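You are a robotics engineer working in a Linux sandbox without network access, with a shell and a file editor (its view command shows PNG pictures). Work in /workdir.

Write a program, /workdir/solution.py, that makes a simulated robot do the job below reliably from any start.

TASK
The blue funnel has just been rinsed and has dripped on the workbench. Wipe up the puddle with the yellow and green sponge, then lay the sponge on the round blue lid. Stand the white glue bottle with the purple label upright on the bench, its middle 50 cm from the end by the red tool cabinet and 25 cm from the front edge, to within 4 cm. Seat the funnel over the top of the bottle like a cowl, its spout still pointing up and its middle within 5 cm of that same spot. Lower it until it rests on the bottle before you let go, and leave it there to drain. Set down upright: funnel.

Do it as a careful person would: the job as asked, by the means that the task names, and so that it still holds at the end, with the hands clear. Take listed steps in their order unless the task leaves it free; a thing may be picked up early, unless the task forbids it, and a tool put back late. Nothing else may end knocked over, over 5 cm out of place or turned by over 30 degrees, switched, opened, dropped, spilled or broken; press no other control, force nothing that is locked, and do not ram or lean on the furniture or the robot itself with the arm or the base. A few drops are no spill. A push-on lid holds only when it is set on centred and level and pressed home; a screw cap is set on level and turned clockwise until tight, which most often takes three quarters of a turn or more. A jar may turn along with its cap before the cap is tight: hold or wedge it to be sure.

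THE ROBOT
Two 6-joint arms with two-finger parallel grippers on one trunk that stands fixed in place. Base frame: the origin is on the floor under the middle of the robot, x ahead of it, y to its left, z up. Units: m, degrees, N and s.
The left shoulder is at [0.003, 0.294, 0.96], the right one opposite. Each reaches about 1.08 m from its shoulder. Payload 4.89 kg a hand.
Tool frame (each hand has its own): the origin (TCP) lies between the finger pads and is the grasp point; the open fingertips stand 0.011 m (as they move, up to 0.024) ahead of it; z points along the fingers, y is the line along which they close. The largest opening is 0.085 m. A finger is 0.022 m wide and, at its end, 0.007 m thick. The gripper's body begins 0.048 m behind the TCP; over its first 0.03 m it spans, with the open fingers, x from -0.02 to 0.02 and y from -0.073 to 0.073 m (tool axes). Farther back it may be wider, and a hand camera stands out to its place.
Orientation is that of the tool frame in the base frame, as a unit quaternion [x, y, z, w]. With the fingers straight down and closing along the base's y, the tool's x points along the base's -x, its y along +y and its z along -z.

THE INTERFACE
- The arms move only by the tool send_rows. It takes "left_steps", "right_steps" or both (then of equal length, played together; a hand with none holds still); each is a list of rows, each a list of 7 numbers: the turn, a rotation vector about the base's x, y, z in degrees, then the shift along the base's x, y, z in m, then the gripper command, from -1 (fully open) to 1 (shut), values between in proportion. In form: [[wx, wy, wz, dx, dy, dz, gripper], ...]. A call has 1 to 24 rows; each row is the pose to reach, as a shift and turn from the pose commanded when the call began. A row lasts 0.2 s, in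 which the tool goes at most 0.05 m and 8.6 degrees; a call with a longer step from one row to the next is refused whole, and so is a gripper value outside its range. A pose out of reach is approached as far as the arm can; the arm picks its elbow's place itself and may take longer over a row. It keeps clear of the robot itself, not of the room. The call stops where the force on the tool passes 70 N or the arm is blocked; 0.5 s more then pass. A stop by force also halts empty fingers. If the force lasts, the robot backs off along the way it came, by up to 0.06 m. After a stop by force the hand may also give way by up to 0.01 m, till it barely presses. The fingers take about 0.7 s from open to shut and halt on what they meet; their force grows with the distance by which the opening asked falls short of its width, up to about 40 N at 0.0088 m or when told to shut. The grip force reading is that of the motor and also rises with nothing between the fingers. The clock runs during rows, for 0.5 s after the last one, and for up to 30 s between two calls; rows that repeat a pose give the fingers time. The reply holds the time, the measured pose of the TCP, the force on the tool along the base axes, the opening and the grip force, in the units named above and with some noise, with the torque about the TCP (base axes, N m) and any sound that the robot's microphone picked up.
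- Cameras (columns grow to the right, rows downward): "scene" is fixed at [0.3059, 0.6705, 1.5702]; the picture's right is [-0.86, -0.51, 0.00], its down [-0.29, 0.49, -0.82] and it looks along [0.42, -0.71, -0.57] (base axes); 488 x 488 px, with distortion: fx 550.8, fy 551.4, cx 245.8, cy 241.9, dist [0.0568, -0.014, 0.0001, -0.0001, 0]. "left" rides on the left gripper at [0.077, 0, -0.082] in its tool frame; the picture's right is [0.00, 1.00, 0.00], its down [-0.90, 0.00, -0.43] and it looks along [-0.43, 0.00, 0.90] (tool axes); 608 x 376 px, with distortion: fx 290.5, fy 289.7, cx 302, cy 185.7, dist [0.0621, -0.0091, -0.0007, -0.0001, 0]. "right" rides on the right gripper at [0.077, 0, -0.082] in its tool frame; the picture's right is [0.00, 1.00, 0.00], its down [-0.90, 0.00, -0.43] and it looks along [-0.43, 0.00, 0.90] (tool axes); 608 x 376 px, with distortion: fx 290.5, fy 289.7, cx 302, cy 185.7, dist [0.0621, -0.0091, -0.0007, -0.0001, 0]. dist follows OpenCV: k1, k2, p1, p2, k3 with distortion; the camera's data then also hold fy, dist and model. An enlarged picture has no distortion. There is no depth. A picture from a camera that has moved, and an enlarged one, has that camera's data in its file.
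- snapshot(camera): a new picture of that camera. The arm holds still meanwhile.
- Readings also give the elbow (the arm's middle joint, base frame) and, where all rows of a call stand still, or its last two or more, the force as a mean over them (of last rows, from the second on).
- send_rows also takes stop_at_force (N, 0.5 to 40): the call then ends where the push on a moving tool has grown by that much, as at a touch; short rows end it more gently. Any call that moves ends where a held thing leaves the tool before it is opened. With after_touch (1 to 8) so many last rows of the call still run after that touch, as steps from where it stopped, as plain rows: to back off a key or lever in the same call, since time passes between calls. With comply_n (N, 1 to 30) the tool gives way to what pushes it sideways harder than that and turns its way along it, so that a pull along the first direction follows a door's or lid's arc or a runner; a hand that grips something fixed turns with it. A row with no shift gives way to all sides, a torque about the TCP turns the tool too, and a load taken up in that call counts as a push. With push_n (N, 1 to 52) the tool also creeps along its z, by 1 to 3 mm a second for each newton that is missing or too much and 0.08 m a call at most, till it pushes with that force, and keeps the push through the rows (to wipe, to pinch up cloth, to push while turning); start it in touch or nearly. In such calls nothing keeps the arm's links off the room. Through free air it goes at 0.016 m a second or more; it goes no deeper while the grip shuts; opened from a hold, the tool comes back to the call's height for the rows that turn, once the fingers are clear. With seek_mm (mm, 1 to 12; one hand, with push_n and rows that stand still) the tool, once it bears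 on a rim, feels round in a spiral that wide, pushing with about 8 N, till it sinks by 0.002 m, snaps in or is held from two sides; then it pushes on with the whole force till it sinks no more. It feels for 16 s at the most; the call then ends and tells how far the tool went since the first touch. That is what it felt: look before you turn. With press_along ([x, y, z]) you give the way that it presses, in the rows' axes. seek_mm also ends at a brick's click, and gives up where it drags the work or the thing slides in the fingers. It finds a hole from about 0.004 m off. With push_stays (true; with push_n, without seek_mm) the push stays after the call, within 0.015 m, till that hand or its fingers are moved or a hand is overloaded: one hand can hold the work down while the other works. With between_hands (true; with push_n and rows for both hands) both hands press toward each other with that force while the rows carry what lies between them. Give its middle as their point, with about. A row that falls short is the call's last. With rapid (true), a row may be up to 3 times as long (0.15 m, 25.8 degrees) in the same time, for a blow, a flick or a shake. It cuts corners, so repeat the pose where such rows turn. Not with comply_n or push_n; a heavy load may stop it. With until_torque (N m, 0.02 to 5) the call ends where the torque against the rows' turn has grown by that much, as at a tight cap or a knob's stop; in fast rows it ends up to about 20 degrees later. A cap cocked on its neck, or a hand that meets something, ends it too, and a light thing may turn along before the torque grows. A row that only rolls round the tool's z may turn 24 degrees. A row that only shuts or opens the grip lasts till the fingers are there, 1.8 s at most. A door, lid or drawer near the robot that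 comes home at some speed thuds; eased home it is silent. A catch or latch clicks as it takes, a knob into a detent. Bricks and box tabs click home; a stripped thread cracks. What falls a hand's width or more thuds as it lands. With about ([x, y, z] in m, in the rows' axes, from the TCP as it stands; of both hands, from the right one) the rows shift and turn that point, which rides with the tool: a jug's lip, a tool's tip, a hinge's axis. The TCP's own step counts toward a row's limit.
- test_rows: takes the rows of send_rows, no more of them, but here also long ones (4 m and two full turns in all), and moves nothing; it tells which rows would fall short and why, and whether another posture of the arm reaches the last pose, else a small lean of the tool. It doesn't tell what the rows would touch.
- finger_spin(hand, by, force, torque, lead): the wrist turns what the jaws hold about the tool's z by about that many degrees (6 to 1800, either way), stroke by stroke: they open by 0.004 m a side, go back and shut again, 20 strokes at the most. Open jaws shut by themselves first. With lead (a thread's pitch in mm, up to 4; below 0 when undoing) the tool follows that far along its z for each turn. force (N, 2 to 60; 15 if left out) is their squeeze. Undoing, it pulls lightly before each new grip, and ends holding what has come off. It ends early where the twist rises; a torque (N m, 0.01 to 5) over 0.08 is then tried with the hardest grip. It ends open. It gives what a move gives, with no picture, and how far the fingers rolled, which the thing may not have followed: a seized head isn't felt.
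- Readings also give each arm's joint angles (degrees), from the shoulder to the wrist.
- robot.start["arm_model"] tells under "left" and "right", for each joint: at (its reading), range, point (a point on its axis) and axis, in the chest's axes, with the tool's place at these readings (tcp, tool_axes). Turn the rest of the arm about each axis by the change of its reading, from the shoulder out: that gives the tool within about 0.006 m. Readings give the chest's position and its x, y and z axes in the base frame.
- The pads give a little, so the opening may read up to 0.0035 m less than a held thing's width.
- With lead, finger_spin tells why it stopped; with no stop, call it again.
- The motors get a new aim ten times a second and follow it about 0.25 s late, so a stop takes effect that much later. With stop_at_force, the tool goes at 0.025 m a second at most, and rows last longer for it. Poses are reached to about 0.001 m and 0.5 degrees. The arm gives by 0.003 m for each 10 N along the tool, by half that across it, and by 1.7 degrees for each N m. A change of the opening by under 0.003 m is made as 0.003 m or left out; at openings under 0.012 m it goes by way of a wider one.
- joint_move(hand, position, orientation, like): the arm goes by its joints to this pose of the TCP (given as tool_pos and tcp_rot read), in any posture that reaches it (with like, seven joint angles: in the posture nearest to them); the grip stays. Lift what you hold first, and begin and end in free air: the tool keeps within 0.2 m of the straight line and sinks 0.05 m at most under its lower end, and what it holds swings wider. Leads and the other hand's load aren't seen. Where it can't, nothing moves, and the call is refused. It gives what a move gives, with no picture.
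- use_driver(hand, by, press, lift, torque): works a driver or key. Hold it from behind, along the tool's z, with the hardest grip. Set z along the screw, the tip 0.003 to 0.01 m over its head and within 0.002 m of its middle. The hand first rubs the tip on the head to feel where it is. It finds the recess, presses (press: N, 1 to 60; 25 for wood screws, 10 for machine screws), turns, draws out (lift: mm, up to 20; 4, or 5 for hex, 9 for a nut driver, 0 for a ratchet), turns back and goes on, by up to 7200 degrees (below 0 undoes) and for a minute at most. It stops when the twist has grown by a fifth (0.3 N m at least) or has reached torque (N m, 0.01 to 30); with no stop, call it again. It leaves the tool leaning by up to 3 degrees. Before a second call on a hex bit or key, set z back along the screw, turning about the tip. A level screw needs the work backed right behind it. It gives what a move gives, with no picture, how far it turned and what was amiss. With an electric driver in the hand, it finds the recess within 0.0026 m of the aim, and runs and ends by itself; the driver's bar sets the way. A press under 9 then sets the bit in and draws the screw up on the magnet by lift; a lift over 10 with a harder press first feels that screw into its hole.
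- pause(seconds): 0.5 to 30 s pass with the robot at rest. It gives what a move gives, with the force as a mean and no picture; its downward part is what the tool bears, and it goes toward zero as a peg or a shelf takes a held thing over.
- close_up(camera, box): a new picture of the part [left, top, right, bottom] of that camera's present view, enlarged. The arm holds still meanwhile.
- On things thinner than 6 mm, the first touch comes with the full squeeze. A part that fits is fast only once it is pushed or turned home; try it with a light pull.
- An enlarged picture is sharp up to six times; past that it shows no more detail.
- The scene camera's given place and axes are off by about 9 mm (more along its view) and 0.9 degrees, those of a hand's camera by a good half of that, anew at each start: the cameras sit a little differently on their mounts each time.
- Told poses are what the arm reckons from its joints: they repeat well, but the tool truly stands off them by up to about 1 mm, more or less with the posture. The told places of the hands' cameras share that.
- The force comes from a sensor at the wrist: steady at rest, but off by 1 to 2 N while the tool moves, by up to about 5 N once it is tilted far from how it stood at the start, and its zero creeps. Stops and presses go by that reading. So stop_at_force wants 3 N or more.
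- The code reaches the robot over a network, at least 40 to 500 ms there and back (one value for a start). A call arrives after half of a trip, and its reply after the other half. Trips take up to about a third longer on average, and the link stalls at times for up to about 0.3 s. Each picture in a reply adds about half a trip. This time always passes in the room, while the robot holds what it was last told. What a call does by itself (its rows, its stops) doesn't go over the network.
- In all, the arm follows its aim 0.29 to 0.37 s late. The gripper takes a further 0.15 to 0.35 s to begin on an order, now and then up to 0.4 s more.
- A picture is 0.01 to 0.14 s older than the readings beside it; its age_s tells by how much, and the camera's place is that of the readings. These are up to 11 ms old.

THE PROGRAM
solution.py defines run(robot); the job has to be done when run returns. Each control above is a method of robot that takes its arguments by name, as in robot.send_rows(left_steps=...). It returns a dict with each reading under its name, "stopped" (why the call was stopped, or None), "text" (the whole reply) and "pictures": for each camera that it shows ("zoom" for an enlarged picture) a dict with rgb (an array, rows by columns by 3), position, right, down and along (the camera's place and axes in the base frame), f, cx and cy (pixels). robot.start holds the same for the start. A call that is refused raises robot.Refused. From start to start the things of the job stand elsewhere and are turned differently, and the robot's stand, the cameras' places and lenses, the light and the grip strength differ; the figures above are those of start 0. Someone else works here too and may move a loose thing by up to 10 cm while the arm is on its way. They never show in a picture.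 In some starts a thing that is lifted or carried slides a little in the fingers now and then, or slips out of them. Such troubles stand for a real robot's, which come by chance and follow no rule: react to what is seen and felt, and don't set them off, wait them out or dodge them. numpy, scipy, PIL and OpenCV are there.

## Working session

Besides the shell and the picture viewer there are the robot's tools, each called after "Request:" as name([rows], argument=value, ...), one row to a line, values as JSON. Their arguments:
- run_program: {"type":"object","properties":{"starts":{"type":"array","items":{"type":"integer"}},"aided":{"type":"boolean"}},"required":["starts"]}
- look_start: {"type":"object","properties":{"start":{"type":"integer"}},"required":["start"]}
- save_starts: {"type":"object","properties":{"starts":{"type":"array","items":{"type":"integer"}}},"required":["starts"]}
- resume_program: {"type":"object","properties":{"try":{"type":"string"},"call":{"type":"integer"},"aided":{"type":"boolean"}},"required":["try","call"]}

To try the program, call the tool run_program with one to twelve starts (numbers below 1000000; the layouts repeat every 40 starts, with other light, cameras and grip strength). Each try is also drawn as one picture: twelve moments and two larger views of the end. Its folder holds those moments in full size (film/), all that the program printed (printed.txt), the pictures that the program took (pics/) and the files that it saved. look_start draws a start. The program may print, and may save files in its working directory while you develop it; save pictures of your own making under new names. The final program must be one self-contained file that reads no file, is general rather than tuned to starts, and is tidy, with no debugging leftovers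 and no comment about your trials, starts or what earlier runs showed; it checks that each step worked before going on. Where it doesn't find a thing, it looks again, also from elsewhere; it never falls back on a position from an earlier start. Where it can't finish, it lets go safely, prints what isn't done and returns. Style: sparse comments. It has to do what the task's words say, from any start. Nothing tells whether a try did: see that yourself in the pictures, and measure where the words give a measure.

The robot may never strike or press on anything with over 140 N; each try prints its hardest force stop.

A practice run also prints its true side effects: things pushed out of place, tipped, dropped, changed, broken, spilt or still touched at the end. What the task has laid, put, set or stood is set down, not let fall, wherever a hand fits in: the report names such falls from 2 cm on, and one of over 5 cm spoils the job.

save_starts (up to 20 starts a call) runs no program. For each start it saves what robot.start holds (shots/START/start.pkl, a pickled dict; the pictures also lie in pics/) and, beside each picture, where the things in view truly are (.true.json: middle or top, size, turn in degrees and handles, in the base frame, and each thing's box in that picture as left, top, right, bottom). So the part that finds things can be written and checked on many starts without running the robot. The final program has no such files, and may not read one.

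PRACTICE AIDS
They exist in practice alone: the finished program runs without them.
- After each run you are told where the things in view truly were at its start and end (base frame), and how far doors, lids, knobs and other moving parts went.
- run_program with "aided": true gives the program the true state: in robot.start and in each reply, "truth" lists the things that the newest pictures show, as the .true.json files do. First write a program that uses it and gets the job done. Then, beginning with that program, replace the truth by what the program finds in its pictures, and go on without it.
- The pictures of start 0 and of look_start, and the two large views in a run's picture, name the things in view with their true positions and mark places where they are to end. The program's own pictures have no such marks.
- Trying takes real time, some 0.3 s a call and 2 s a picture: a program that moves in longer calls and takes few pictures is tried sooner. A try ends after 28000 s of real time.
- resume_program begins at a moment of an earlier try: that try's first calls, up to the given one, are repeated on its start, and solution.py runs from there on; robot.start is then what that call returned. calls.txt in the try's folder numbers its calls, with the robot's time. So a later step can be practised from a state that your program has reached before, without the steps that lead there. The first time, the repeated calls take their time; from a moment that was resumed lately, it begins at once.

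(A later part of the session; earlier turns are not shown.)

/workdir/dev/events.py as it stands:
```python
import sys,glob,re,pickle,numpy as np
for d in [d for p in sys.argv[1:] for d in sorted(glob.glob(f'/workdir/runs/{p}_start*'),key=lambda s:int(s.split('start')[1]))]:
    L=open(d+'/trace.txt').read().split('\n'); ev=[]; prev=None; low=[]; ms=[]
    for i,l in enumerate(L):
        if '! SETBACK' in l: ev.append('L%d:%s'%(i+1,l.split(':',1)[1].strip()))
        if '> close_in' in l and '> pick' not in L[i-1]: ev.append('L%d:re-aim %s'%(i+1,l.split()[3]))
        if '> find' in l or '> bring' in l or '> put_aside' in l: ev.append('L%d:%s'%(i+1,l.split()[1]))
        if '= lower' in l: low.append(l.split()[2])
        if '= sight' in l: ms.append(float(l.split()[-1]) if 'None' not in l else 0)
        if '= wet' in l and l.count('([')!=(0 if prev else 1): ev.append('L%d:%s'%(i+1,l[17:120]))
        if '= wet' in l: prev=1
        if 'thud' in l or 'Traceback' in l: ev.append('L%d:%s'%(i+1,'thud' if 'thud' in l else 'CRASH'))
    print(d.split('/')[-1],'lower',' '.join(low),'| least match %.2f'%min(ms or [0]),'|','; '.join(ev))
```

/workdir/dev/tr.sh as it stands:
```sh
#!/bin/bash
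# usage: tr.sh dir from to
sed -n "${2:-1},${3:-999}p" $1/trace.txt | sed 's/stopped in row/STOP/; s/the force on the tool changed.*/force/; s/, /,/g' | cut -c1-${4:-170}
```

Request:
run_program(starts=[17,11,3,5,6,7], aided=true)

```text
start 17: the program ran to its end; ended at 206 s after 111 calls; force stops 0; side effects: none; picture: runs/010_start17/film.png
truly, at the start (base frame, m): sponge middle [0.827, 0.006, 0.816]; lid middle [0.69, -0.28, 0.805], turned -90.0 degrees; glue bottle middle [0.762, 0.384, 0.887], turned -127.0 degrees; arms' mounting strip top [0.675, 0.5, 0.8], turned -90.0 degrees; funnel middle [0.632, 0.241, 0.862], turned -60.0 degrees
truly, at the end (base frame, m): sponge middle [0.692, -0.281, 0.826]; lid middle [0.69, -0.28, 0.805], turned -90.0 degrees; glue bottle middle [0.787, 0.001, 0.887], turned -150.0 degrees; arms' mounting strip top [0.675, 0.5, 0.8], turned -90.0 degrees; funnel middle [0.789, -0.009, 0.952], turned -75.0 degrees
truly, parts that move: steering wheel turns from -35 (shut) to 35 (open) degrees: -0 at the start, -0 to -0 on the way, -0 at the end; throttle trigger slides from 0 (shut) to 12 (open) mm: -0 at the start, -0 to -0 on the way, -0 at the end; front right wheel hub turns from 0 (shut) to 360 (open) degrees: 0 at the start, 0 to 0 on the way, 0 at the end; outer battery door turns from 0 (shut) to 90 (open) degrees: 90 at the start, 90 to 90 on the way, 90 at the end; front outer door latch turns from 0 (shut) to 90 (open) degrees: 0 at the start, 0 to 0 on the way, 0 at the end; transmitter power switch slides from 0 (shut) to 8 (open) mm: 0 at the start, 0 to 0 on the way, 0 at the end
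Done: the puddle is wiped up, the sponge is on the lid and the funnel sits on the bottle.

start 11: the program ran to its end; ended at 351 s after 186 calls; force stops 0; side effects: none; picture: runs/010_start11/film.png
truly, at the start (base frame, m): sponge middle [0.897, -0.148, 0.816]; lid middle [0.74, -0.33, 0.805], turned -90.0 degrees; glue bottle middle [0.736, 0.321, 0.887], turned 54.0 degrees; arms' mounting strip top [0.725, 0.45, 0.8], turned -90.0 degrees; funnel middle [0.795, 0.174, 0.862], turned -97.0 degrees
truly, at the end (base frame, m): sponge middle [0.742, -0.33, 0.826]; lid middle [0.74, -0.33, 0.805], turned -90.0 degrees; glue bottle middle [0.836, -0.051, 0.887], turned 32.0 degrees; arms' mounting strip top [0.725, 0.45, 0.8], turned -90.0 degrees; funnel middle [0.833, -0.061, 0.952], turned -108.0 degrees
truly, parts that move: steering wheel turns from -35 (shut) to 35 (open) degrees: -0 at the start, -0 to -0 on the way, -0 at the end; transmitter power switch slides from 0 (shut) to 8 (open) mm: 0 at the start, 0 to 0 on the way, 0 at the end; front right wheel hub turns from 0 (shut) to 360 (open) degrees: 0 at the start, 0 to 0 on the way, 0 at the end; throttle trigger slides from 0 (shut) to 12 (open) mm: -0 at the start, -0 to -0 on the way, -0 at the end; outer battery door turns from 0 (shut) to 90 (open) degrees: 90 at the start, 90 to 90 on the way, 90 at the end; front outer door latch turns from 0 (shut) to 90 (open) degrees: 0 at the start, 0 to 0 on the way, 0 at the end
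Setback: there is no clear way within reach.
Setback: the glue bottle is not in the fingers.
Setback: the glue bottle is not in the fingers.
Done: the puddle is wiped up, the sponge is on the lid and the funnel sits on the bottle.

start 3: the program ran to its end; ended at 261 s after 141 calls; force stops 0; side effects: none; picture: runs/010_start3/film.png
truly, at the start (base frame, m): sponge middle [0.795, -0.009, 0.816]; lid middle [0.64, -0.28, 0.805], turned -90.0 degrees; glue bottle middle [0.741, 0.378, 0.887], turned -131.0 degrees; arms' mounting strip top [0.625, 0.5, 0.8], turned -90.0 degrees; funnel middle [0.694, 0.255, 0.862], turned 175.0 degrees
truly, at the end (base frame, m): sponge middle [0.641, -0.28, 0.826]; lid middle [0.64, -0.28, 0.805], turned -90.0 degrees; glue bottle middle [0.738, 0.006, 0.887], turned -160.0 degrees; arms' mounting strip top [0.625, 0.5, 0.8], turned -90.0 degrees; funnel middle [0.729, 0.009, 0.952], turned 161.0 degrees
truly, parts that move: steering wheel turns from -35 (shut) to 35 (open) degrees: -0 at the start, -0 to -0 on the way, -0 at the end; transmitter power switch slides from 0 (shut) to 8 (open) mm: 0 at the start, 0 to 0 on the way, 0 at the end; throttle trigger slides from 0 (shut) to 12 (open) mm: -0 at the start, -0 to -0 on the way, -0 at the end; front right wheel hub turns from 0 (shut) to 360 (open) degrees: 0 at the start, 0 to 0 on the way, 0 at the end; front outer door latch turns from 0 (shut) to 90 (open) degrees: 0 at the start, 0 to 0 on the way, 0 at the end
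Setback: the sponge is not in the fingers.
Done: the puddle is wiped up, the sponge is on the lid and the funnel sits on the bottle.

start 5: the program ran to its end; ended at 230 s after 111 calls; force stops 0; side effects: none; picture: runs/010_start5/film.png
truly, at the start (base frame, m): sponge middle [0.873, -0.082, 0.816]; lid middle [0.69, -0.33, 0.805], turned -90.0 degrees; glue bottle middle [0.626, 0.317, 0.887], turned -155.0 degrees; arms' mounting strip top [0.675, 0.45, 0.8], turned -90.0 degrees; funnel middle [0.605, 0.166, 0.862], turned -7.0 degrees
truly, at the end (base frame, m): sponge middle [0.69, -0.331, 0.826]; lid middle [0.69, -0.33, 0.805], turned -90.0 degrees; glue bottle middle [0.787, -0.049, 0.887], turned -178.0 degrees; arms' mounting strip top [0.675, 0.45, 0.8], turned -90.0 degrees; funnel middle [0.797, -0.051, 0.952], turned -14.0 degrees
truly, parts that move: steering wheel turns from -35 (shut) to 35 (open) degrees: -0 at the start, -0 to -0 on the way, -0 at the end; transmitter power switch slides from 0 (shut) to 8 (open) mm: 0 at the start, 0 to 0 on the way, 0 at the end; throttle trigger slides from 0 (shut) to 12 (open) mm: -0 at the start, -0 to -0 on the way, -0 at the end; front right wheel hub turns from 0 (shut) to 360 (open) degrees: 0 at the start, 0 to 0 on the way, 0 at the end; front outer door latch turns from 0 (shut) to 90 (open) degrees: 0 at the start, 0 to 0 on the way, 0 at the end; outer battery door turns from 0 (shut) to 90 (open) degrees: 90 at the start, 90 to 90 on the way, 90 at the end
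Done: the puddle is wiped up, the sponge is on the lid and the funnel sits on the bottle.

start 6: the program ran to its end; ended at 295 s after 137 calls; force stops 0; side effects: none; picture: runs/010_start6/film.png
truly, at the start (base frame, m): sponge middle [0.901, -0.31, 0.816]; lid middle [0.74, -0.38, 0.805], turned -90.0 degrees; glue bottle middle [0.747, 0.258, 0.887], turned 131.0 degrees; arms' mounting strip top [0.725, 0.4, 0.8], turned -90.0 degrees; funnel middle [0.695, -0.025, 0.862], turned -35.0 degrees
truly, at the end (base frame, m): sponge middle [0.739, -0.382, 0.826]; lid middle [0.74, -0.38, 0.805], turned -90.0 degrees; glue bottle middle [0.84, -0.098, 0.888], turned 110.0 degrees; arms' mounting strip top [0.725, 0.4, 0.8], turned -90.0 degrees; funnel middle [0.848, -0.104, 0.952], turned -32.0 degrees
truly, parts that move: steering wheel turns from -35 (shut) to 35 (open) degrees: -0 at the start, -0 to -0 on the way, -0 at the end; transmitter power switch slides from 0 (shut) to 8 (open) mm: 0 at the start, 0 to 0 on the way, 0 at the end; front right wheel hub turns from 0 (shut) to 360 (open) degrees: 0 at the start, 0 to 0 on the way, 0 at the end; throttle trigger slides from 0 (shut) to 12 (open) mm: -0 at the start, -0 to -0 on the way, -0 at the end; outer battery door turns from 0 (shut) to 90 (open) degrees: 90 at the start, 90 to 90 on the way, 90 at the end; front outer door latch turns from 0 (shut) to 90 (open) degrees: 0 at the start, 0 to 0 on the way, 0 at the end
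Setback: there is no clear way within reach.
Done: the puddle is wiped up, the sponge is on the lid and the funnel sits on the bottle.

start 7: the program ran to its end; ended at 317 s after 174 calls; force stops 0; side effects: none; picture: runs/010_start7/film.png
truly, at the start (base frame, m): sponge middle [0.823, -0.306, 0.816]; lid middle [0.69, -0.38, 0.805], turned -90.0 degrees; glue bottle middle [0.792, 0.261, 0.888], turned 5.0 degrees; arms' mounting strip top [0.675, 0.4, 0.8], turned -90.0 degrees; funnel middle [0.757, 0.054, 0.862], turned 147.0 degrees
truly, at the end (base frame, m): sponge middle [0.689, -0.379, 0.826]; lid middle [0.69, -0.38, 0.805], turned -90.0 degrees; glue bottle middle [0.788, -0.096, 0.887], turned -18.0 degrees; arms' mounting strip top [0.675, 0.4, 0.8], turned -90.0 degrees; funnel middle [0.783, -0.087, 0.952], turned 119.0 degrees
truly, parts that move: steering wheel turns from -35 (shut) to 35 (open) degrees: -0 at the start, -0 to -0 on the way, -0 at the end; transmitter power switch slides from 0 (shut) to 8 (open) mm: 0 at the start, 0 to 0 on the way, 0 at the end; throttle trigger slides from 0 (shut) to 12 (open) mm: -0 at the start, -0 to -0 on the way, -0 at the end; front right wheel hub turns from 0 (shut) to 360 (open) degrees: 0 at the start, 0 to 0 on the way, 0 at the end; front outer door latch turns from 0 (shut) to 90 (open) degrees: 0 at the start, 0 to 0 on the way, 0 at the end
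Setback: the glue bottle is not in the fingers.
Setback: the funnel is not in the fingers.
Done: the puddle is wiped up, the sponge is on the lid and the funnel sits on the bottle.
```

```bash
cd /workdir && python dev/events.py 010; for s in 11 6; do n=$(grep -n "SETBACK" runs/010_start$s/trace.txt | head -1 | cut -d: -f1); dev/tr.sh runs/010_start$s $((n-10)) $((n+12)) 150; echo; done; n=$(grep -n "SETBACK" runs/010_start3/trace.txt | head -1 | cut -d: -f1); dev/tr.sh runs/010_start3 $((n-5)) $((n+4)) 170
```

```text
010_start3 lower 2.5 1.3 1.5 0.7 | least match 0.60 | L40:the sponge is not in the fingers
010_start5 lower 3.8 4.0 0.3 -0.8 | least match 0.60 | 
010_start6 lower 3.3 4.4 -1.1 10.5 11.3 10.8 -0.4 | least match 0.61 | L25:there is no clear way within reach
010_start7 lower 4.5 3.3 -0.1 -0.8 | least match 0.57 | L85:the glue bottle is not in the fingers; L160:thud; L161:the funnel is not in the fingers
010_start11 lower 4.0 3.9 -0.8 -0.4 | least match 0.59 | L25:there is no clear way within reach; L109:the glue bottle is not in the fingers; L151:the glue bottle is not in the fingers
010_start17 lower 3.0 3.3 1.2 -1.2 | least match 0.56 | L20:[([0.67, -0.096], 1097), ([1.019, 0.022], 20)]
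 14   22.3 l 9 [499.2,250.2,1099.8] F [-0.6,1.4,-0.6] w 0.0853 0.0 | S[897,-148,816] G[736,321,887]0 F[795,174,862]0 
 15 snap left
 16   24.9 l 8 [720.6,249.4,1140.0] F [0.7,-0.8,0.5] w 0.0853 0.1 | S[897,-148,816] G[736,321,887]0 F[795,174,862]0 
 17 snap left
 18   27.6 l 8 [449.6,380.4,1179.4] F [-0.7,0.3,0.4] w 0.0853 0.0 | S[897,-148,816] G[736,321,887]0 F[795,174,862]0 
   = wet_patches [([0.72,-0.146],1136)]
   = first_reading lid [740.3,-331.0,801.3] tilt 0.0 m 0.67; sponge [1171.1,-146.8,801.3] tilt 0.0 m 0.61; glue bottle [736.9,321.5,801.3] tilt 0.0 m 
   > wipe
   > pick right sponge
   > close_in right sponge 
   ! SETBACK in close_in : there is no clear way within reach
   > free_hands
   > take_stock
 19   38.2 r 6 [500.0,-399.9,1149.8] F [0.0,0.5,0.1] w 0.0853 0.1 | S[897,-148,816] G[736,321,887]0 F[795,174,862]0 
 20 snap right
 21   41.6 r 12 [620.2,-220.0,1150.3] F [-0.3,-0.6,-0.1] w 0.0853 0.1 | S[897,-148,816] G[736,321,887]0 F[795,174,862]0 
 22 snap right
 23   44.7 r 9 [499.6,-250.4,1100.0] F [0.8,2.4,-1.0] w 0.0853 0.0 | S[897,-148,816] G[736,321,887]0 F[795,174,862]0 
 24 snap right
 25   47.4 r 8 [720.5,-249.8,1139.7] F [0.1,-1.4,-0.2] w 0.0853 0.1 | S[897,-148,816] G[736,321,887]0 F[795,174,862]0 
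 26 snap right
 27   50.0 r 8 [449.5,-380.1,1180.1] F [0.0,1.1,-0.3] w 0.0853 0.1 | S[897,-148,816] G[736,321,887]0 F[795,174,862]0 
 28   52.0 l 6 [500.3,400.1,1150.2] F [-0.2,0.2,-0.1] w 0.0853 0.0 | S[897,-148,816] G[736,321,887]0 F[795,174,862]0 

 14   25.8 l 9 [500.2,250.3,1100.7] F [-0.7,-1.2,0.4] w 0.0851 0.0 | S[901,-310,816] G[747,258,887]0 F[695,-25,862]0 
 15 snap left
 16   29.0 l 8 [719.7,249.5,1141.1] F [-0.8,0.4,1.3] w 0.0851 0.1 | S[901,-310,816] G[747,258,887]0 F[695,-25,862]0 
 17 snap left
 18   32.2 l 8 [450.7,380.5,1178.4] F [0.1,-0.2,-0.2] w 0.0851 0.1 | S[901,-310,816] G[747,258,887]0 F[695,-25,862]0 
   = wet_patches [([0.719,-0.196],1128)]
   = first_reading lid [740.1,-380.4,800.3] tilt 0.0 m 0.76; sponge [1169.4,-193.1,800.3] tilt 0.0 m 0.65; glue bottle [745.8,257.4,800.3] tilt 0.0 m 
   > wipe
   > pick right sponge
   > close_in right sponge 
   ! SETBACK in close_in : there is no clear way within reach
   > free_hands
   > take_stock
 19   43.3 r 6 [500.1,-400.0,1150.3] F [-0.2,0.6,0.4] w 0.0851 0.0 | S[901,-310,816] G[747,258,887]0 F[695,-25,862]0 
 20 snap right
 21   47.3 r 12 [619.9,-220.2,1150.0] F [-1.1,0.4,0.2] w 0.0851 0.1 | S[901,-310,816] G[747,258,887]0 F[695,-25,862]0 
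 22 snap right
 23   50.7 r 9 [499.2,-250.0,1100.2] F [1.3,0.0,-1.1] w 0.0851 0.2 | S[901,-310,816] G[747,258,887]0 F[695,-25,862]0 
 24 snap right
 25   54.0 r 8 [720.9,-250.1,1139.0] F [-0.1,1.4,0.8] w 0.0851 0.1 | S[901,-310,816] G[747,258,887]0 F[695,-25,862]0 
 26 snap right
 27   58.0 r 8 [450.7,-379.9,1180.6] F [0.1,0.0,-0.1] w 0.0851 0.0 | S[901,-310,816] G[747,258,887]0 F[695,-25,862]0 
 28   60.2 l 6 [499.9,399.7,1150.0] F [-0.1,0.5,-0.2] w 0.0851 0.1 | S[901,-310,816] G[747,258,887]0 F[695,-25,862]0 

 26   49.8 r 3 [793.6,-8.0,828.8] F [0.7,0.0,3.2] w 0.0456 7.3 | S[796,-9,816] G[741,378,887]0 F[694,255,862]0 
   > carry right [ 0.633 -0.144  0.799] 
 27   55.3 r 24 [659.5,-110.0,864.5] F [-0.1,-0.1,0.1] w 0.044 7.1 | S[662,-109,848] G[741,378,887]0 F[694,255,862]0 
 28   57.4 r 7 [634.4,-143.2,866.9] F [0.6,0.4,-0.3] w 0.044 6.2 | S[637,-142,850] G[741,378,887]0 F[694,255,862]0 
 29   60.0 r 12 [634.0,-143.6,832.2] F [0.3,0.7,2.3] w 0.0372 9.5 | S[636,-143,817] G[741,378,887]0 F[694,255,862]0 STOP 10 (right hand): force
   ! SETBACK in lower : the sponge is not in the fingers
   > free_hands
 30   61.9 r 3 [633.8,-143.5,831.4] F [0.2,-0.1,0.0] w 0.0853 0.0 | S[636,-143,816] G[741,378,887]0 F[694,255,862]0 
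 31   63.1 r 3 [633.6,-143.5,871.8] F [0.8,-0.2,-0.4] w 0.0853 0.0 | S[636,-143,816] G[741,378,887]0 F[694,255,862]0 
 32   66.4 r 13 [450.2,-379.7,1179.6] F [0.4,0.2,-0.4] w 0.0853 0.1 | S[636,-143,816] G[741,378,887]0 F[694,255,862]0 
```

```bash
cd /workdir && ls . src dev runs && wc -l src/*.py && cat src/a_head.py src/b_shapes.py src/c_view.py src/d_fit.py
```

```text
.:
dev
pics
runs
shots
solution.py
src
start0

dev:
build.py
data.py
ed.py
ev.py
events.py
ex1.py
ex2.py
ex3.py
ex4.py
hooks.py
kin.py
lib0.py
m.png
m2.png
montage.py
mp.py
off.py
old_job.py
prof.py
rep.py
shapefit.py
t1.py
t2.py
t3.py
t4.py
t5.py
tr.sh

runs:
002_start0
003_start0
004_start1
004_start2
004_start3
004_start4
004_start5
004_start6
005_start10
005_start11
005_start12
005_start13
005_start14
005_start15
005_start16
005_start17
005_start18
005_start7
005_start8
005_start9
006_start40
006_start41
006_start42
006_start43
006_start44
006_start45
006_start46
006_start47
006_start48
006_start49
006_start50
006_start51
007_start0
008_start0
008_start1
008_start2
009_start11
009_start12
009_start13
009_start16
009_start17
009_start4
009_start8
010_start11
010_start17
010_start3
010_start5
010_start6
010_start7

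src:
a_head.py
b_shapes.py
c_view.py
d_fit.py
e_bench.py
f_arm.py
g_scene.py
h_handling.py
i_job.py
   59 src/a_head.py
   82 src/b_shapes.py
   90 src/c_view.py
  166 src/d_fit.py
  142 src/e_bench.py
  237 src/f_arm.py
  160 src/g_scene.py
  200 src/h_handling.py
  158 src/i_job.py
 1294 total
"""Wipe up the puddle, lay the sponge on the lid, stand the glue bottle on its spot and seat the funnel on it."""
import itertools
from contextlib import suppress
from dataclasses import dataclass, replace
from functools import cached_property

import cv2
import numpy as np
from scipy import ndimage, sparse
from scipy.sparse.csgraph import dijkstra
from scipy.spatial.distance import cdist
from scipy.spatial.transform import Rotation

UP = np.array([0.0, 0.0, 1.0])
FROM_END, FROM_FRONT = 0.50, 0.25
OPEN = 0.085


class Setback(Exception):
    """A step did not work; it may be tried again after a fresh look."""


class NoWay(Setback):
    """No move was found that is both clear and within reach."""


def unit(v):
    return v / np.linalg.norm(v)


def turn(vector):
    return cv2.Rodrigues(np.array(vector, float))[0]


def turn_between(a, b):
    return Rotation.from_matrix(b @ a.T).as_rotvec()


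def yawed(degrees):
    return turn(UP * np.radians(degrees))


def heading(v):
    return np.degrees(np.arctan2(v[1], v[0]))


def apart(a, b):
    return np.linalg.norm(np.asarray(a)[..., :2] - np.asarray(b)[..., :2], axis=-1)


def at_height(p, z):
    return np.array([p[0], p[1], z])


def pointing(azimuth, lean):
    """Tool axes with the fingers down, then leant outward along the azimuth."""
    return yawed(azimuth) @ turn([0, -np.radians(lean), 0]) @ np.diag([-1.0, 1.0, -1.0])


# ---------------------------------------------------------------- shapes

def lathe(*rings, core=(0.0, 0.0)):
    """Corners of a convex solid given as (height, radius) rings round a point or a rectangle."""
    angles = (np.arange(48) + 0.5) * np.pi / 24
    way = np.c_[np.cos(angles), np.sin(angles)]
    return np.vstack([np.c_[np.sign(way) * core + radius * way, np.full(48, z)] for z, radius in rings])


@dataclass(frozen=True, eq=False)
class Shape:
    name: str
    colour: str
    parts: tuple  # the coloured parts, each convex
    eye: float  # height of their middle
    profile: tuple  # (height, radius) rings of the whole thing
    core: tuple = (0.0, 0.0)

    @cached_property
    def body(self):
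        return lathe(*self.profile, core=self.core)

    @property
    def height(self):
        return self.profile[-1][0]

    def radius(self, height=0.0):
        return np.interp(height, *np.array(self.profile).T) + np.hypot(*self.core)


LID = Shape("lid", "light blue", (lathe((0.0006, 0.0591), (0.0087, 0.0599)),), 0.005, ((0, 0.061), (0.0095, 0.061)))
SPONGE = Shape("sponge", "green", (lathe((0.0265, 0.0088), (0.0316, 0.0087), core=(0.038, 0.023)),),
               0.029, ((0, 0.008), (0.032, 0.008)), (0.038, 0.023))
BOTTLE = Shape("glue bottle", "purple",
               (lathe((0.1328, 0.0143), (0.148, 0.0144), (0.1515, 0.0073)), lathe((0.149, 0.0073), (0.175, 0.0033))),
               0.146, ((0, 0.034), (0.096, 0.034), (0.128, 0.015), (0.148, 0.015), (0.175, 0.004)))
FUNNEL = Shape("funnel", "dark blue",
               (lathe((0.0015, 0.0568), (0.0053, 0.0575), (0.072, 0.0084)), lathe((0.068, 0.0085), (0.125, 0.0058))),
               0.025, ((0, 0.075), (0.006, 0.058), (0.072, 0.009), (0.125, 0.006)))
SEAT = 0.0895  # height of the funnel's rim when it rests on the bottle


@dataclass(eq=False)
class Thing:
    shape: Shape
    place: np.ndarray  # middle of its foot
    axes: np.ndarray
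    match: float = 0.0

    def point(self, height):
        return self.place + height * self.axes[:, 2]

    @property
    def tilt(self):
        return np.degrees(np.arccos(np.clip(self.axes[2, 2], -1, 1)))

    @property
    def fallen(self):
        return self.tilt > 45

    @property
    def parts(self):
        return [part @ self.axes.T + self.place for part in self.shape.parts]

    @property
    def body(self):
        return self.shape.body @ self.axes.T + self.place

    def moved(self, step):
        """Shifted by step[:3] and turned by step[3:] about its coloured middle."""
        axes = turn(step[3:]) @ self.axes
        return replace(self, place=self.point(self.shape.eye) + step[:3] - self.shape.eye * axes[:, 2], axes=axes)

    def distance(self, points):
        offset = points - self.place
        height = offset @ self.axes[:, 2]
        radius = np.linalg.norm(offset - height[:, None] * self.axes[:, 2], axis=1)
        slices = np.linspace(0, self.shape.height, 18)
        beside = np.maximum(radius[:, None] - self.shape.radius(slices), 0)
        return np.hypot(beside, height[:, None] - slices).min(axis=1)


# ---------------------------------------------------------------- pictures

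COLOURS = {  # hue from, hue to, least saturation, least brightness
    "light blue": (190, 218, 0.15, 0.10),
    "dark blue": (213, 250, 0.22, 0.05),
    "purple": (250, 315, 0.22, 0.06),
    "green": (80, 160, 0.13, 0.08),
    "red": (-15, 10, 0.55, 0.12),
}


def sample(image, pixels):
    pixels = np.asarray(pixels, np.float32)
    return cv2.remap(image, pixels[..., 0], pixels[..., 1], cv2.INTER_LINEAR)


def fingertip(width):
    """How far the fingertips stand ahead of the TCP at this opening."""
    return 0.024 - 0.013 * (width / OPEN) ** 2


class View:
    """A picture without distortion, with the place and axes of its camera."""

    def __init__(self, picture, arm):
        self.arm = arm
        self.told_place = np.array(picture["position"], float)
        self.told_axes = Rotation.from_matrix([picture[k] for k in ("right", "down", "along")]).as_matrix()
        self.focal = np.array([picture["f"], picture.get("fy", picture["f"])])
        self.centre = np.array([picture["cx"], picture["cy"]])
        self.rgb = np.asarray(picture["rgb"], np.float32) / 255
        self.size = np.array(self.rgb.shape[1::-1])
        self.valid = np.ones(self.rgb.shape[:2], np.float32)
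        if picture.get("dist") is not None:
            matrix = np.array([[self.focal[0], 0, self.centre[0]], [0, self.focal[1], self.centre[1]], [0, 0, 1]])
            self.rgb, self.valid = (cv2.undistort(a, matrix, np.array(picture["dist"], float)) for a in (self.rgb, self.valid))
        self.masks = {}
        self.remount()
        self.hide(arm.fingers())

    def hide(self, parts):
        clear = (self.valid > 0.99) & ~self.silhouette(parts)
        self.valid = cv2.erode(clear.astype(np.float32), np.ones((3, 3)), borderValue=0)

    def remount(self):
        error = self.arm.mount_error
        self.place = self.told_place + error[:3] @ self.told_axes
        self.axes = turn(error[3:]).T @ self.told_axes

    def depth(self, points):
        return (points - self.place) @ self.axes[2]

    def project(self, points):
        q = (points - self.place) @ self.axes.T
        return q[..., :2] / np.maximum(q[..., 2:], 0.01) * self.focal + self.centre

    def ray(self, pixel):
        return np.r_[(np.asarray(pixel) - self.centre) / self.focal, 1] @ self.axes

    def on_level(self, pixel, z):
        ray = self.ray(pixel)
        return self.place + ray * (z - self.place[2]) / min(ray[2], -1e-3)

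    def silhouette(self, parts, margin=0):
        canvas = np.zeros(self.size[::-1] + 2 * margin, np.uint8)
        for part in parts:
            pixels = np.clip(self.project(part) + margin, -4000, 4000)
            cv2.fillConvexPoly(canvas, cv2.convexHull(np.round(pixels * 8).astype(np.int32)), 1, shift=3)
        return canvas.astype(bool)

    @cached_property
    def hsv(self):
        return cv2.cvtColor(cv2.GaussianBlur(self.rgb, (0, 0), 0.8), cv2.COLOR_RGB2HSV)

    def mask(self, colour):
        if colour not in self.masks:
            low, high, saturation, brightness = COLOURS[colour]
            h, s, v = np.moveaxis(self.hsv, 2, 0)
            mask = ((h - low) % 360 < high - low) & (s > saturation) & (v > brightness) & (self.valid > 0)
            mask = cv2.morphologyEx(mask.astype(np.uint8), cv2.MORPH_CLOSE, np.ones((3, 3)))
            self.masks[colour] = cv2.morphologyEx(mask, cv2.MORPH_OPEN, np.ones((2, 2))).astype(np.float32)
        return self.masks[colour]

    def blobs(self, colour, most=6):
        """Middles and areas of the largest patches of a colour."""
        _, _, stats, middles = cv2.connectedComponentsWithStats(self.mask(colour).astype(np.uint8))
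        order = 1 + np.argsort(-stats[1:, cv2.CC_STAT_AREA])[:most]
        return [(middles[i], stats[i, cv2.CC_STAT_AREA]) for i in order if stats[i, cv2.CC_STAT_AREA] > 25]


# ---------------------------------------------------------------- fitting shapes to pictures

STANDING = np.array([0.05, 0.05, 1e-5, 1e-5, 1e-5, 0.5])  # how freely a fit may shift (m) and turn (rad)
UPRIGHT = np.array([0.05, 0.05, 0.003, 1e-5, 1e-5, 0.5])
AFLOAT = np.array([0.05, 0.05, 0.05, 1e-5, 1e-5, 0.5])
SLIDING = np.array([1e-5, 1e-5, 0.03, 1e-5, 1e-5, 1e-5])
LOOSE = np.array([0.05, 0.05, 0.03, 0.3, 0.3, 0.3])


def outline(view, thing):
    """Points on the thing's visible outline, and the outward direction of each in the picture."""
    hulls = []
    for part in thing.parts:
        if view.depth(part).min() < 0.02:
            return np.zeros((0, 3)), np.zeros((0, 2))
        pixels = view.project(part)
        order = cv2.convexHull(pixels.astype(np.float32), returnPoints=False)[:, 0]
        sides = np.roll(pixels[order], -1, axis=0) - pixels[order]
        lengths = np.linalg.norm(sides, axis=1) + 1e-9
        hulls.append((part[order], pixels[order], sides[:, ::-1] * [1, -1] / lengths[:, None], lengths))
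    spacing = max(2.0, sum(hull[3].sum() for hull in hulls) / 250)
    points, normals = [], []
    for hull in hulls:
        corners, _, outward, lengths = hull
        along = np.interp(np.arange(0, lengths.sum(), spacing), np.r_[0, np.cumsum(lengths)], np.arange(len(lengths) + 1))
        side = np.minimum(along.astype(int), len(lengths) - 1)
        spots = corners[side] + (along - side)[:, None] * (np.roll(corners, -1, axis=0) - corners)[side]
        free = np.ones(len(spots), bool)
        for other in hulls:
            if other is not hull:
                free &= (view.project(spots) @ other[2].T - (other[1] * other[2]).sum(axis=1)).max(axis=1) > 1
        points.append(spots[free])
        normals.append(outward[side][free])
    return np.vstack(points), np.vstack(normals)


def edge_gaps(view, thing, reach):
    """Pixel gaps from outline points to the colour's edge, their slopes per metre of shift, and the points."""
    points, normals = outline(view, thing)
    if not len(points):
        return np.zeros(0), points, points
    pixels = view.project(points)
    steps = np.arange(-reach - 1, reach + 2)
    line = pixels[:, None] + steps[None, :, None] * normals[:, None]
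    inside, valid = sample(view.mask(thing.shape.colour), line) > 0.5, sample(view.valid, line) > 0.99
    edge = inside[:, :-2] & ~inside[:, 1:-1] & ~inside[:, 2:] & valid[:, 1:-1] & valid[:, 2:]
    found = edge.any(axis=1) & valid[:, reach + 1]
    gaps = steps[np.where(edge, np.abs(steps[:-2] + 0.5), np.inf).argmin(axis=1)] + 0.5
    for _ in range(2 if reach <= 4 else 0):
        # The true edge is where the colour is halfway between inside and outside.
        span = np.linspace(-3, 3, 13)
        colours = sample(view.rgb, pixels[:, None] + (gaps[:, None] + span)[..., None] * normals[:, None])
        contrast = colours[:, :2].mean(axis=1) - colours[:, -2:].mean(axis=1)
        strength = (contrast ** 2).sum(axis=1) + 1e-9
        share = ((colours - colours[:, -2:].mean(axis=1, keepdims=True)) * contrast[:, None]).sum(axis=2) / strength[:, None]
        gaps = gaps + np.where(strength > 0.003, 6.5 * (np.clip(share, 0, 1).mean(axis=1) - 0.5), 0)
    pull = normals * view.focal
    slopes = np.c_[pull, -(normals * (pixels - view.centre)).sum(axis=1)] @ view.axes / view.depth(points)[:, None]
    return gaps[found], slopes[found], points[found]


def weights(gaps, reach):
    return 1 / np.sqrt(1 + (gaps / max(0.7, reach / 3)) ** 2)


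def pose_slopes(thing, slopes, points):
    return np.c_[slopes, np.cross(points - thing.point(thing.shape.eye), slopes)]


def match(thing, views):
    """From 0 to 1: how well the thing's outline holds its colour and parts it from the surroundings."""
    total = seen = 0.0
    for view in views:
        points, normals = outline(view, thing)
        if len(points) < 8:
            continue
        margin = max(2, 0.0015 * view.focal[0] / view.depth(points).mean())
        probes = view.project(points)[:, None] + np.array([-margin, 1.5 * margin])[None, :, None] * normals[:, None]
        visible = sample(view.valid, probes).min(axis=1) > 0.99
        colour = sample(view.mask(thing.shape.colour), probes)
        total += (np.clip(colour[:, 0] - colour[:, 1], 0, 1) * visible).mean()
        seen += visible.mean()
    return total / (seen + 0.05 * len(views)) if views else 0.0


def fit(thing, views, freedom, reaches=(24, 16, 12, 8, 6, 4, 3, 3)):
    """The thing moved so that its outline lies on the edges of its colour."""
    drift = np.zeros(6)
    for reach in reaches:
        rows, wanted = [np.eye(6)], [-drift / freedom]
        for view in views:
            gaps, slopes, points = edge_gaps(view, thing, reach)
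            weight = weights(gaps, reach) / max(1.0, reach / 2)
            rows.append(pose_slopes(thing, slopes, points) * freedom * weight[:, None])
            wanted.append(gaps * weight)
        step = np.linalg.lstsq(np.vstack(rows), np.concatenate(wanted), rcond=None)[0] * freedom
        drift += step
        thing = thing.moved(step)
    return replace(thing, match=match(thing, views))


def resting_poses(shape, fallen):
    """The ways that a thing can rest on the bench: axes, and the height of its coloured middle."""
    if not fallen:
        return [(yawed(yaw), shape.eye) for yaw in ((0, 45, 90, 135) if shape is SPONGE else (0,))]
    pitch, height = {BOTTLE: (90, 0.022), FUNNEL: (112, 0.044)}[shape]
    return [(yawed(yaw) @ turn([0, np.radians(pitch), 0]), height) for yaw in range(0, 360, 45)]


def search(shape, views, level, fallen=False, allowed=lambda thing: True):
    """The best fit among all patches of the shape's colour, for a thing that rests at this level."""
    guesses = []
    for view in views:
        for pixel, area in view.blobs(shape.colour):
            for axes, height in resting_poses(shape, fallen):
                guess = Thing(shape, view.on_level(pixel, level + height) - shape.eye * axes[:, 2], axes)
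                if allowed(guess) and 0.3 < area / (view.silhouette(guess.parts).sum() + 1) < 3:
                    guess = fit(guess, [view], STANDING, (16, 8, 6))
                    guesses.append(replace(guess, match=match(guess, views)))
    guesses.sort(key=lambda thing: -thing.match)
    fits = [thing for thing in (fit(guess, views, STANDING) for guess in guesses[:4]) if allowed(thing)]
    return max(fits, key=lambda thing: thing.match, default=None)


def find_lid(views):
    """The lid at any height: its size in a picture tells how far away it is."""
    fits = []
    for view in views:
        for pixel, area in view.blobs(LID.colour, 3):
            ray = view.ray(pixel)
            depth = view.focal[0] * LID.radius() * np.sqrt(np.pi * abs(ray[2]) / area)
            guess = fit(Thing(LID, view.place + depth * ray, np.eye(3)), [view], AFLOAT, (16, 8, 6))
            fits.append(fit(guess, views, AFLOAT))
    return max(fits, key=lambda thing: thing.match, default=None)


def calibrate(things, views, arms):
    """Adjusts the hand cameras' mounts, the things' places and their common level together."""
    mount_spread = np.repeat([0.003, 0.006], 3)
    first = 6 * len(arms)
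    count = first + 3 * len(things) + 1
    spread = np.r_[np.tile(mount_spread, len(arms)), np.tile([0.05, 0.05, 0.5], len(things)), 0.05]
    for reach in (10, 8, 6, 4, 4, 3, 3):
        rows, wanted = [np.eye(count)], [np.zeros(count)]
        wanted[0][:first] = -np.concatenate([arm.mount_error / mount_spread for arm in arms])
        for view, (i, thing) in itertools.product(views, enumerate(things)):
            gaps, slopes, points = edge_gaps(view, thing, reach)
            own = pose_slopes(thing, slopes, points)
            row = np.zeros((len(gaps), count))
            k = 6 * arms.index(view.arm)
            row[:, k:k + 6] = -np.c_[slopes @ view.axes.T, np.cross(points - view.place, slopes) @ view.axes.T]
            row[:, first + 3 * i:first + 3 * i + 3] = own[:, [0, 1, 5]]
            row[:, -1] = own[:, 2]
            weight = weights(gaps, reach) * 8 / np.sqrt(len(gaps) + 40)
            rows.append(row * spread * weight[:, None])
            wanted.append(gaps * weight)
        step = np.linalg.lstsq(np.vstack(rows), np.concatenate(wanted), rcond=None)[0] * spread
        for arm, change in zip(arms, step[:first].reshape(-1, 6)):
            arm.mount_error = arm.mount_error + change
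        for view in views:
            view.remount()
        things = [thing.moved(np.array([x, y, step[-1], 0, 0, yaw]))
                  for thing, (x, y, yaw) in zip(things, step[first:-1].reshape(-1, 3))]
    return things
```

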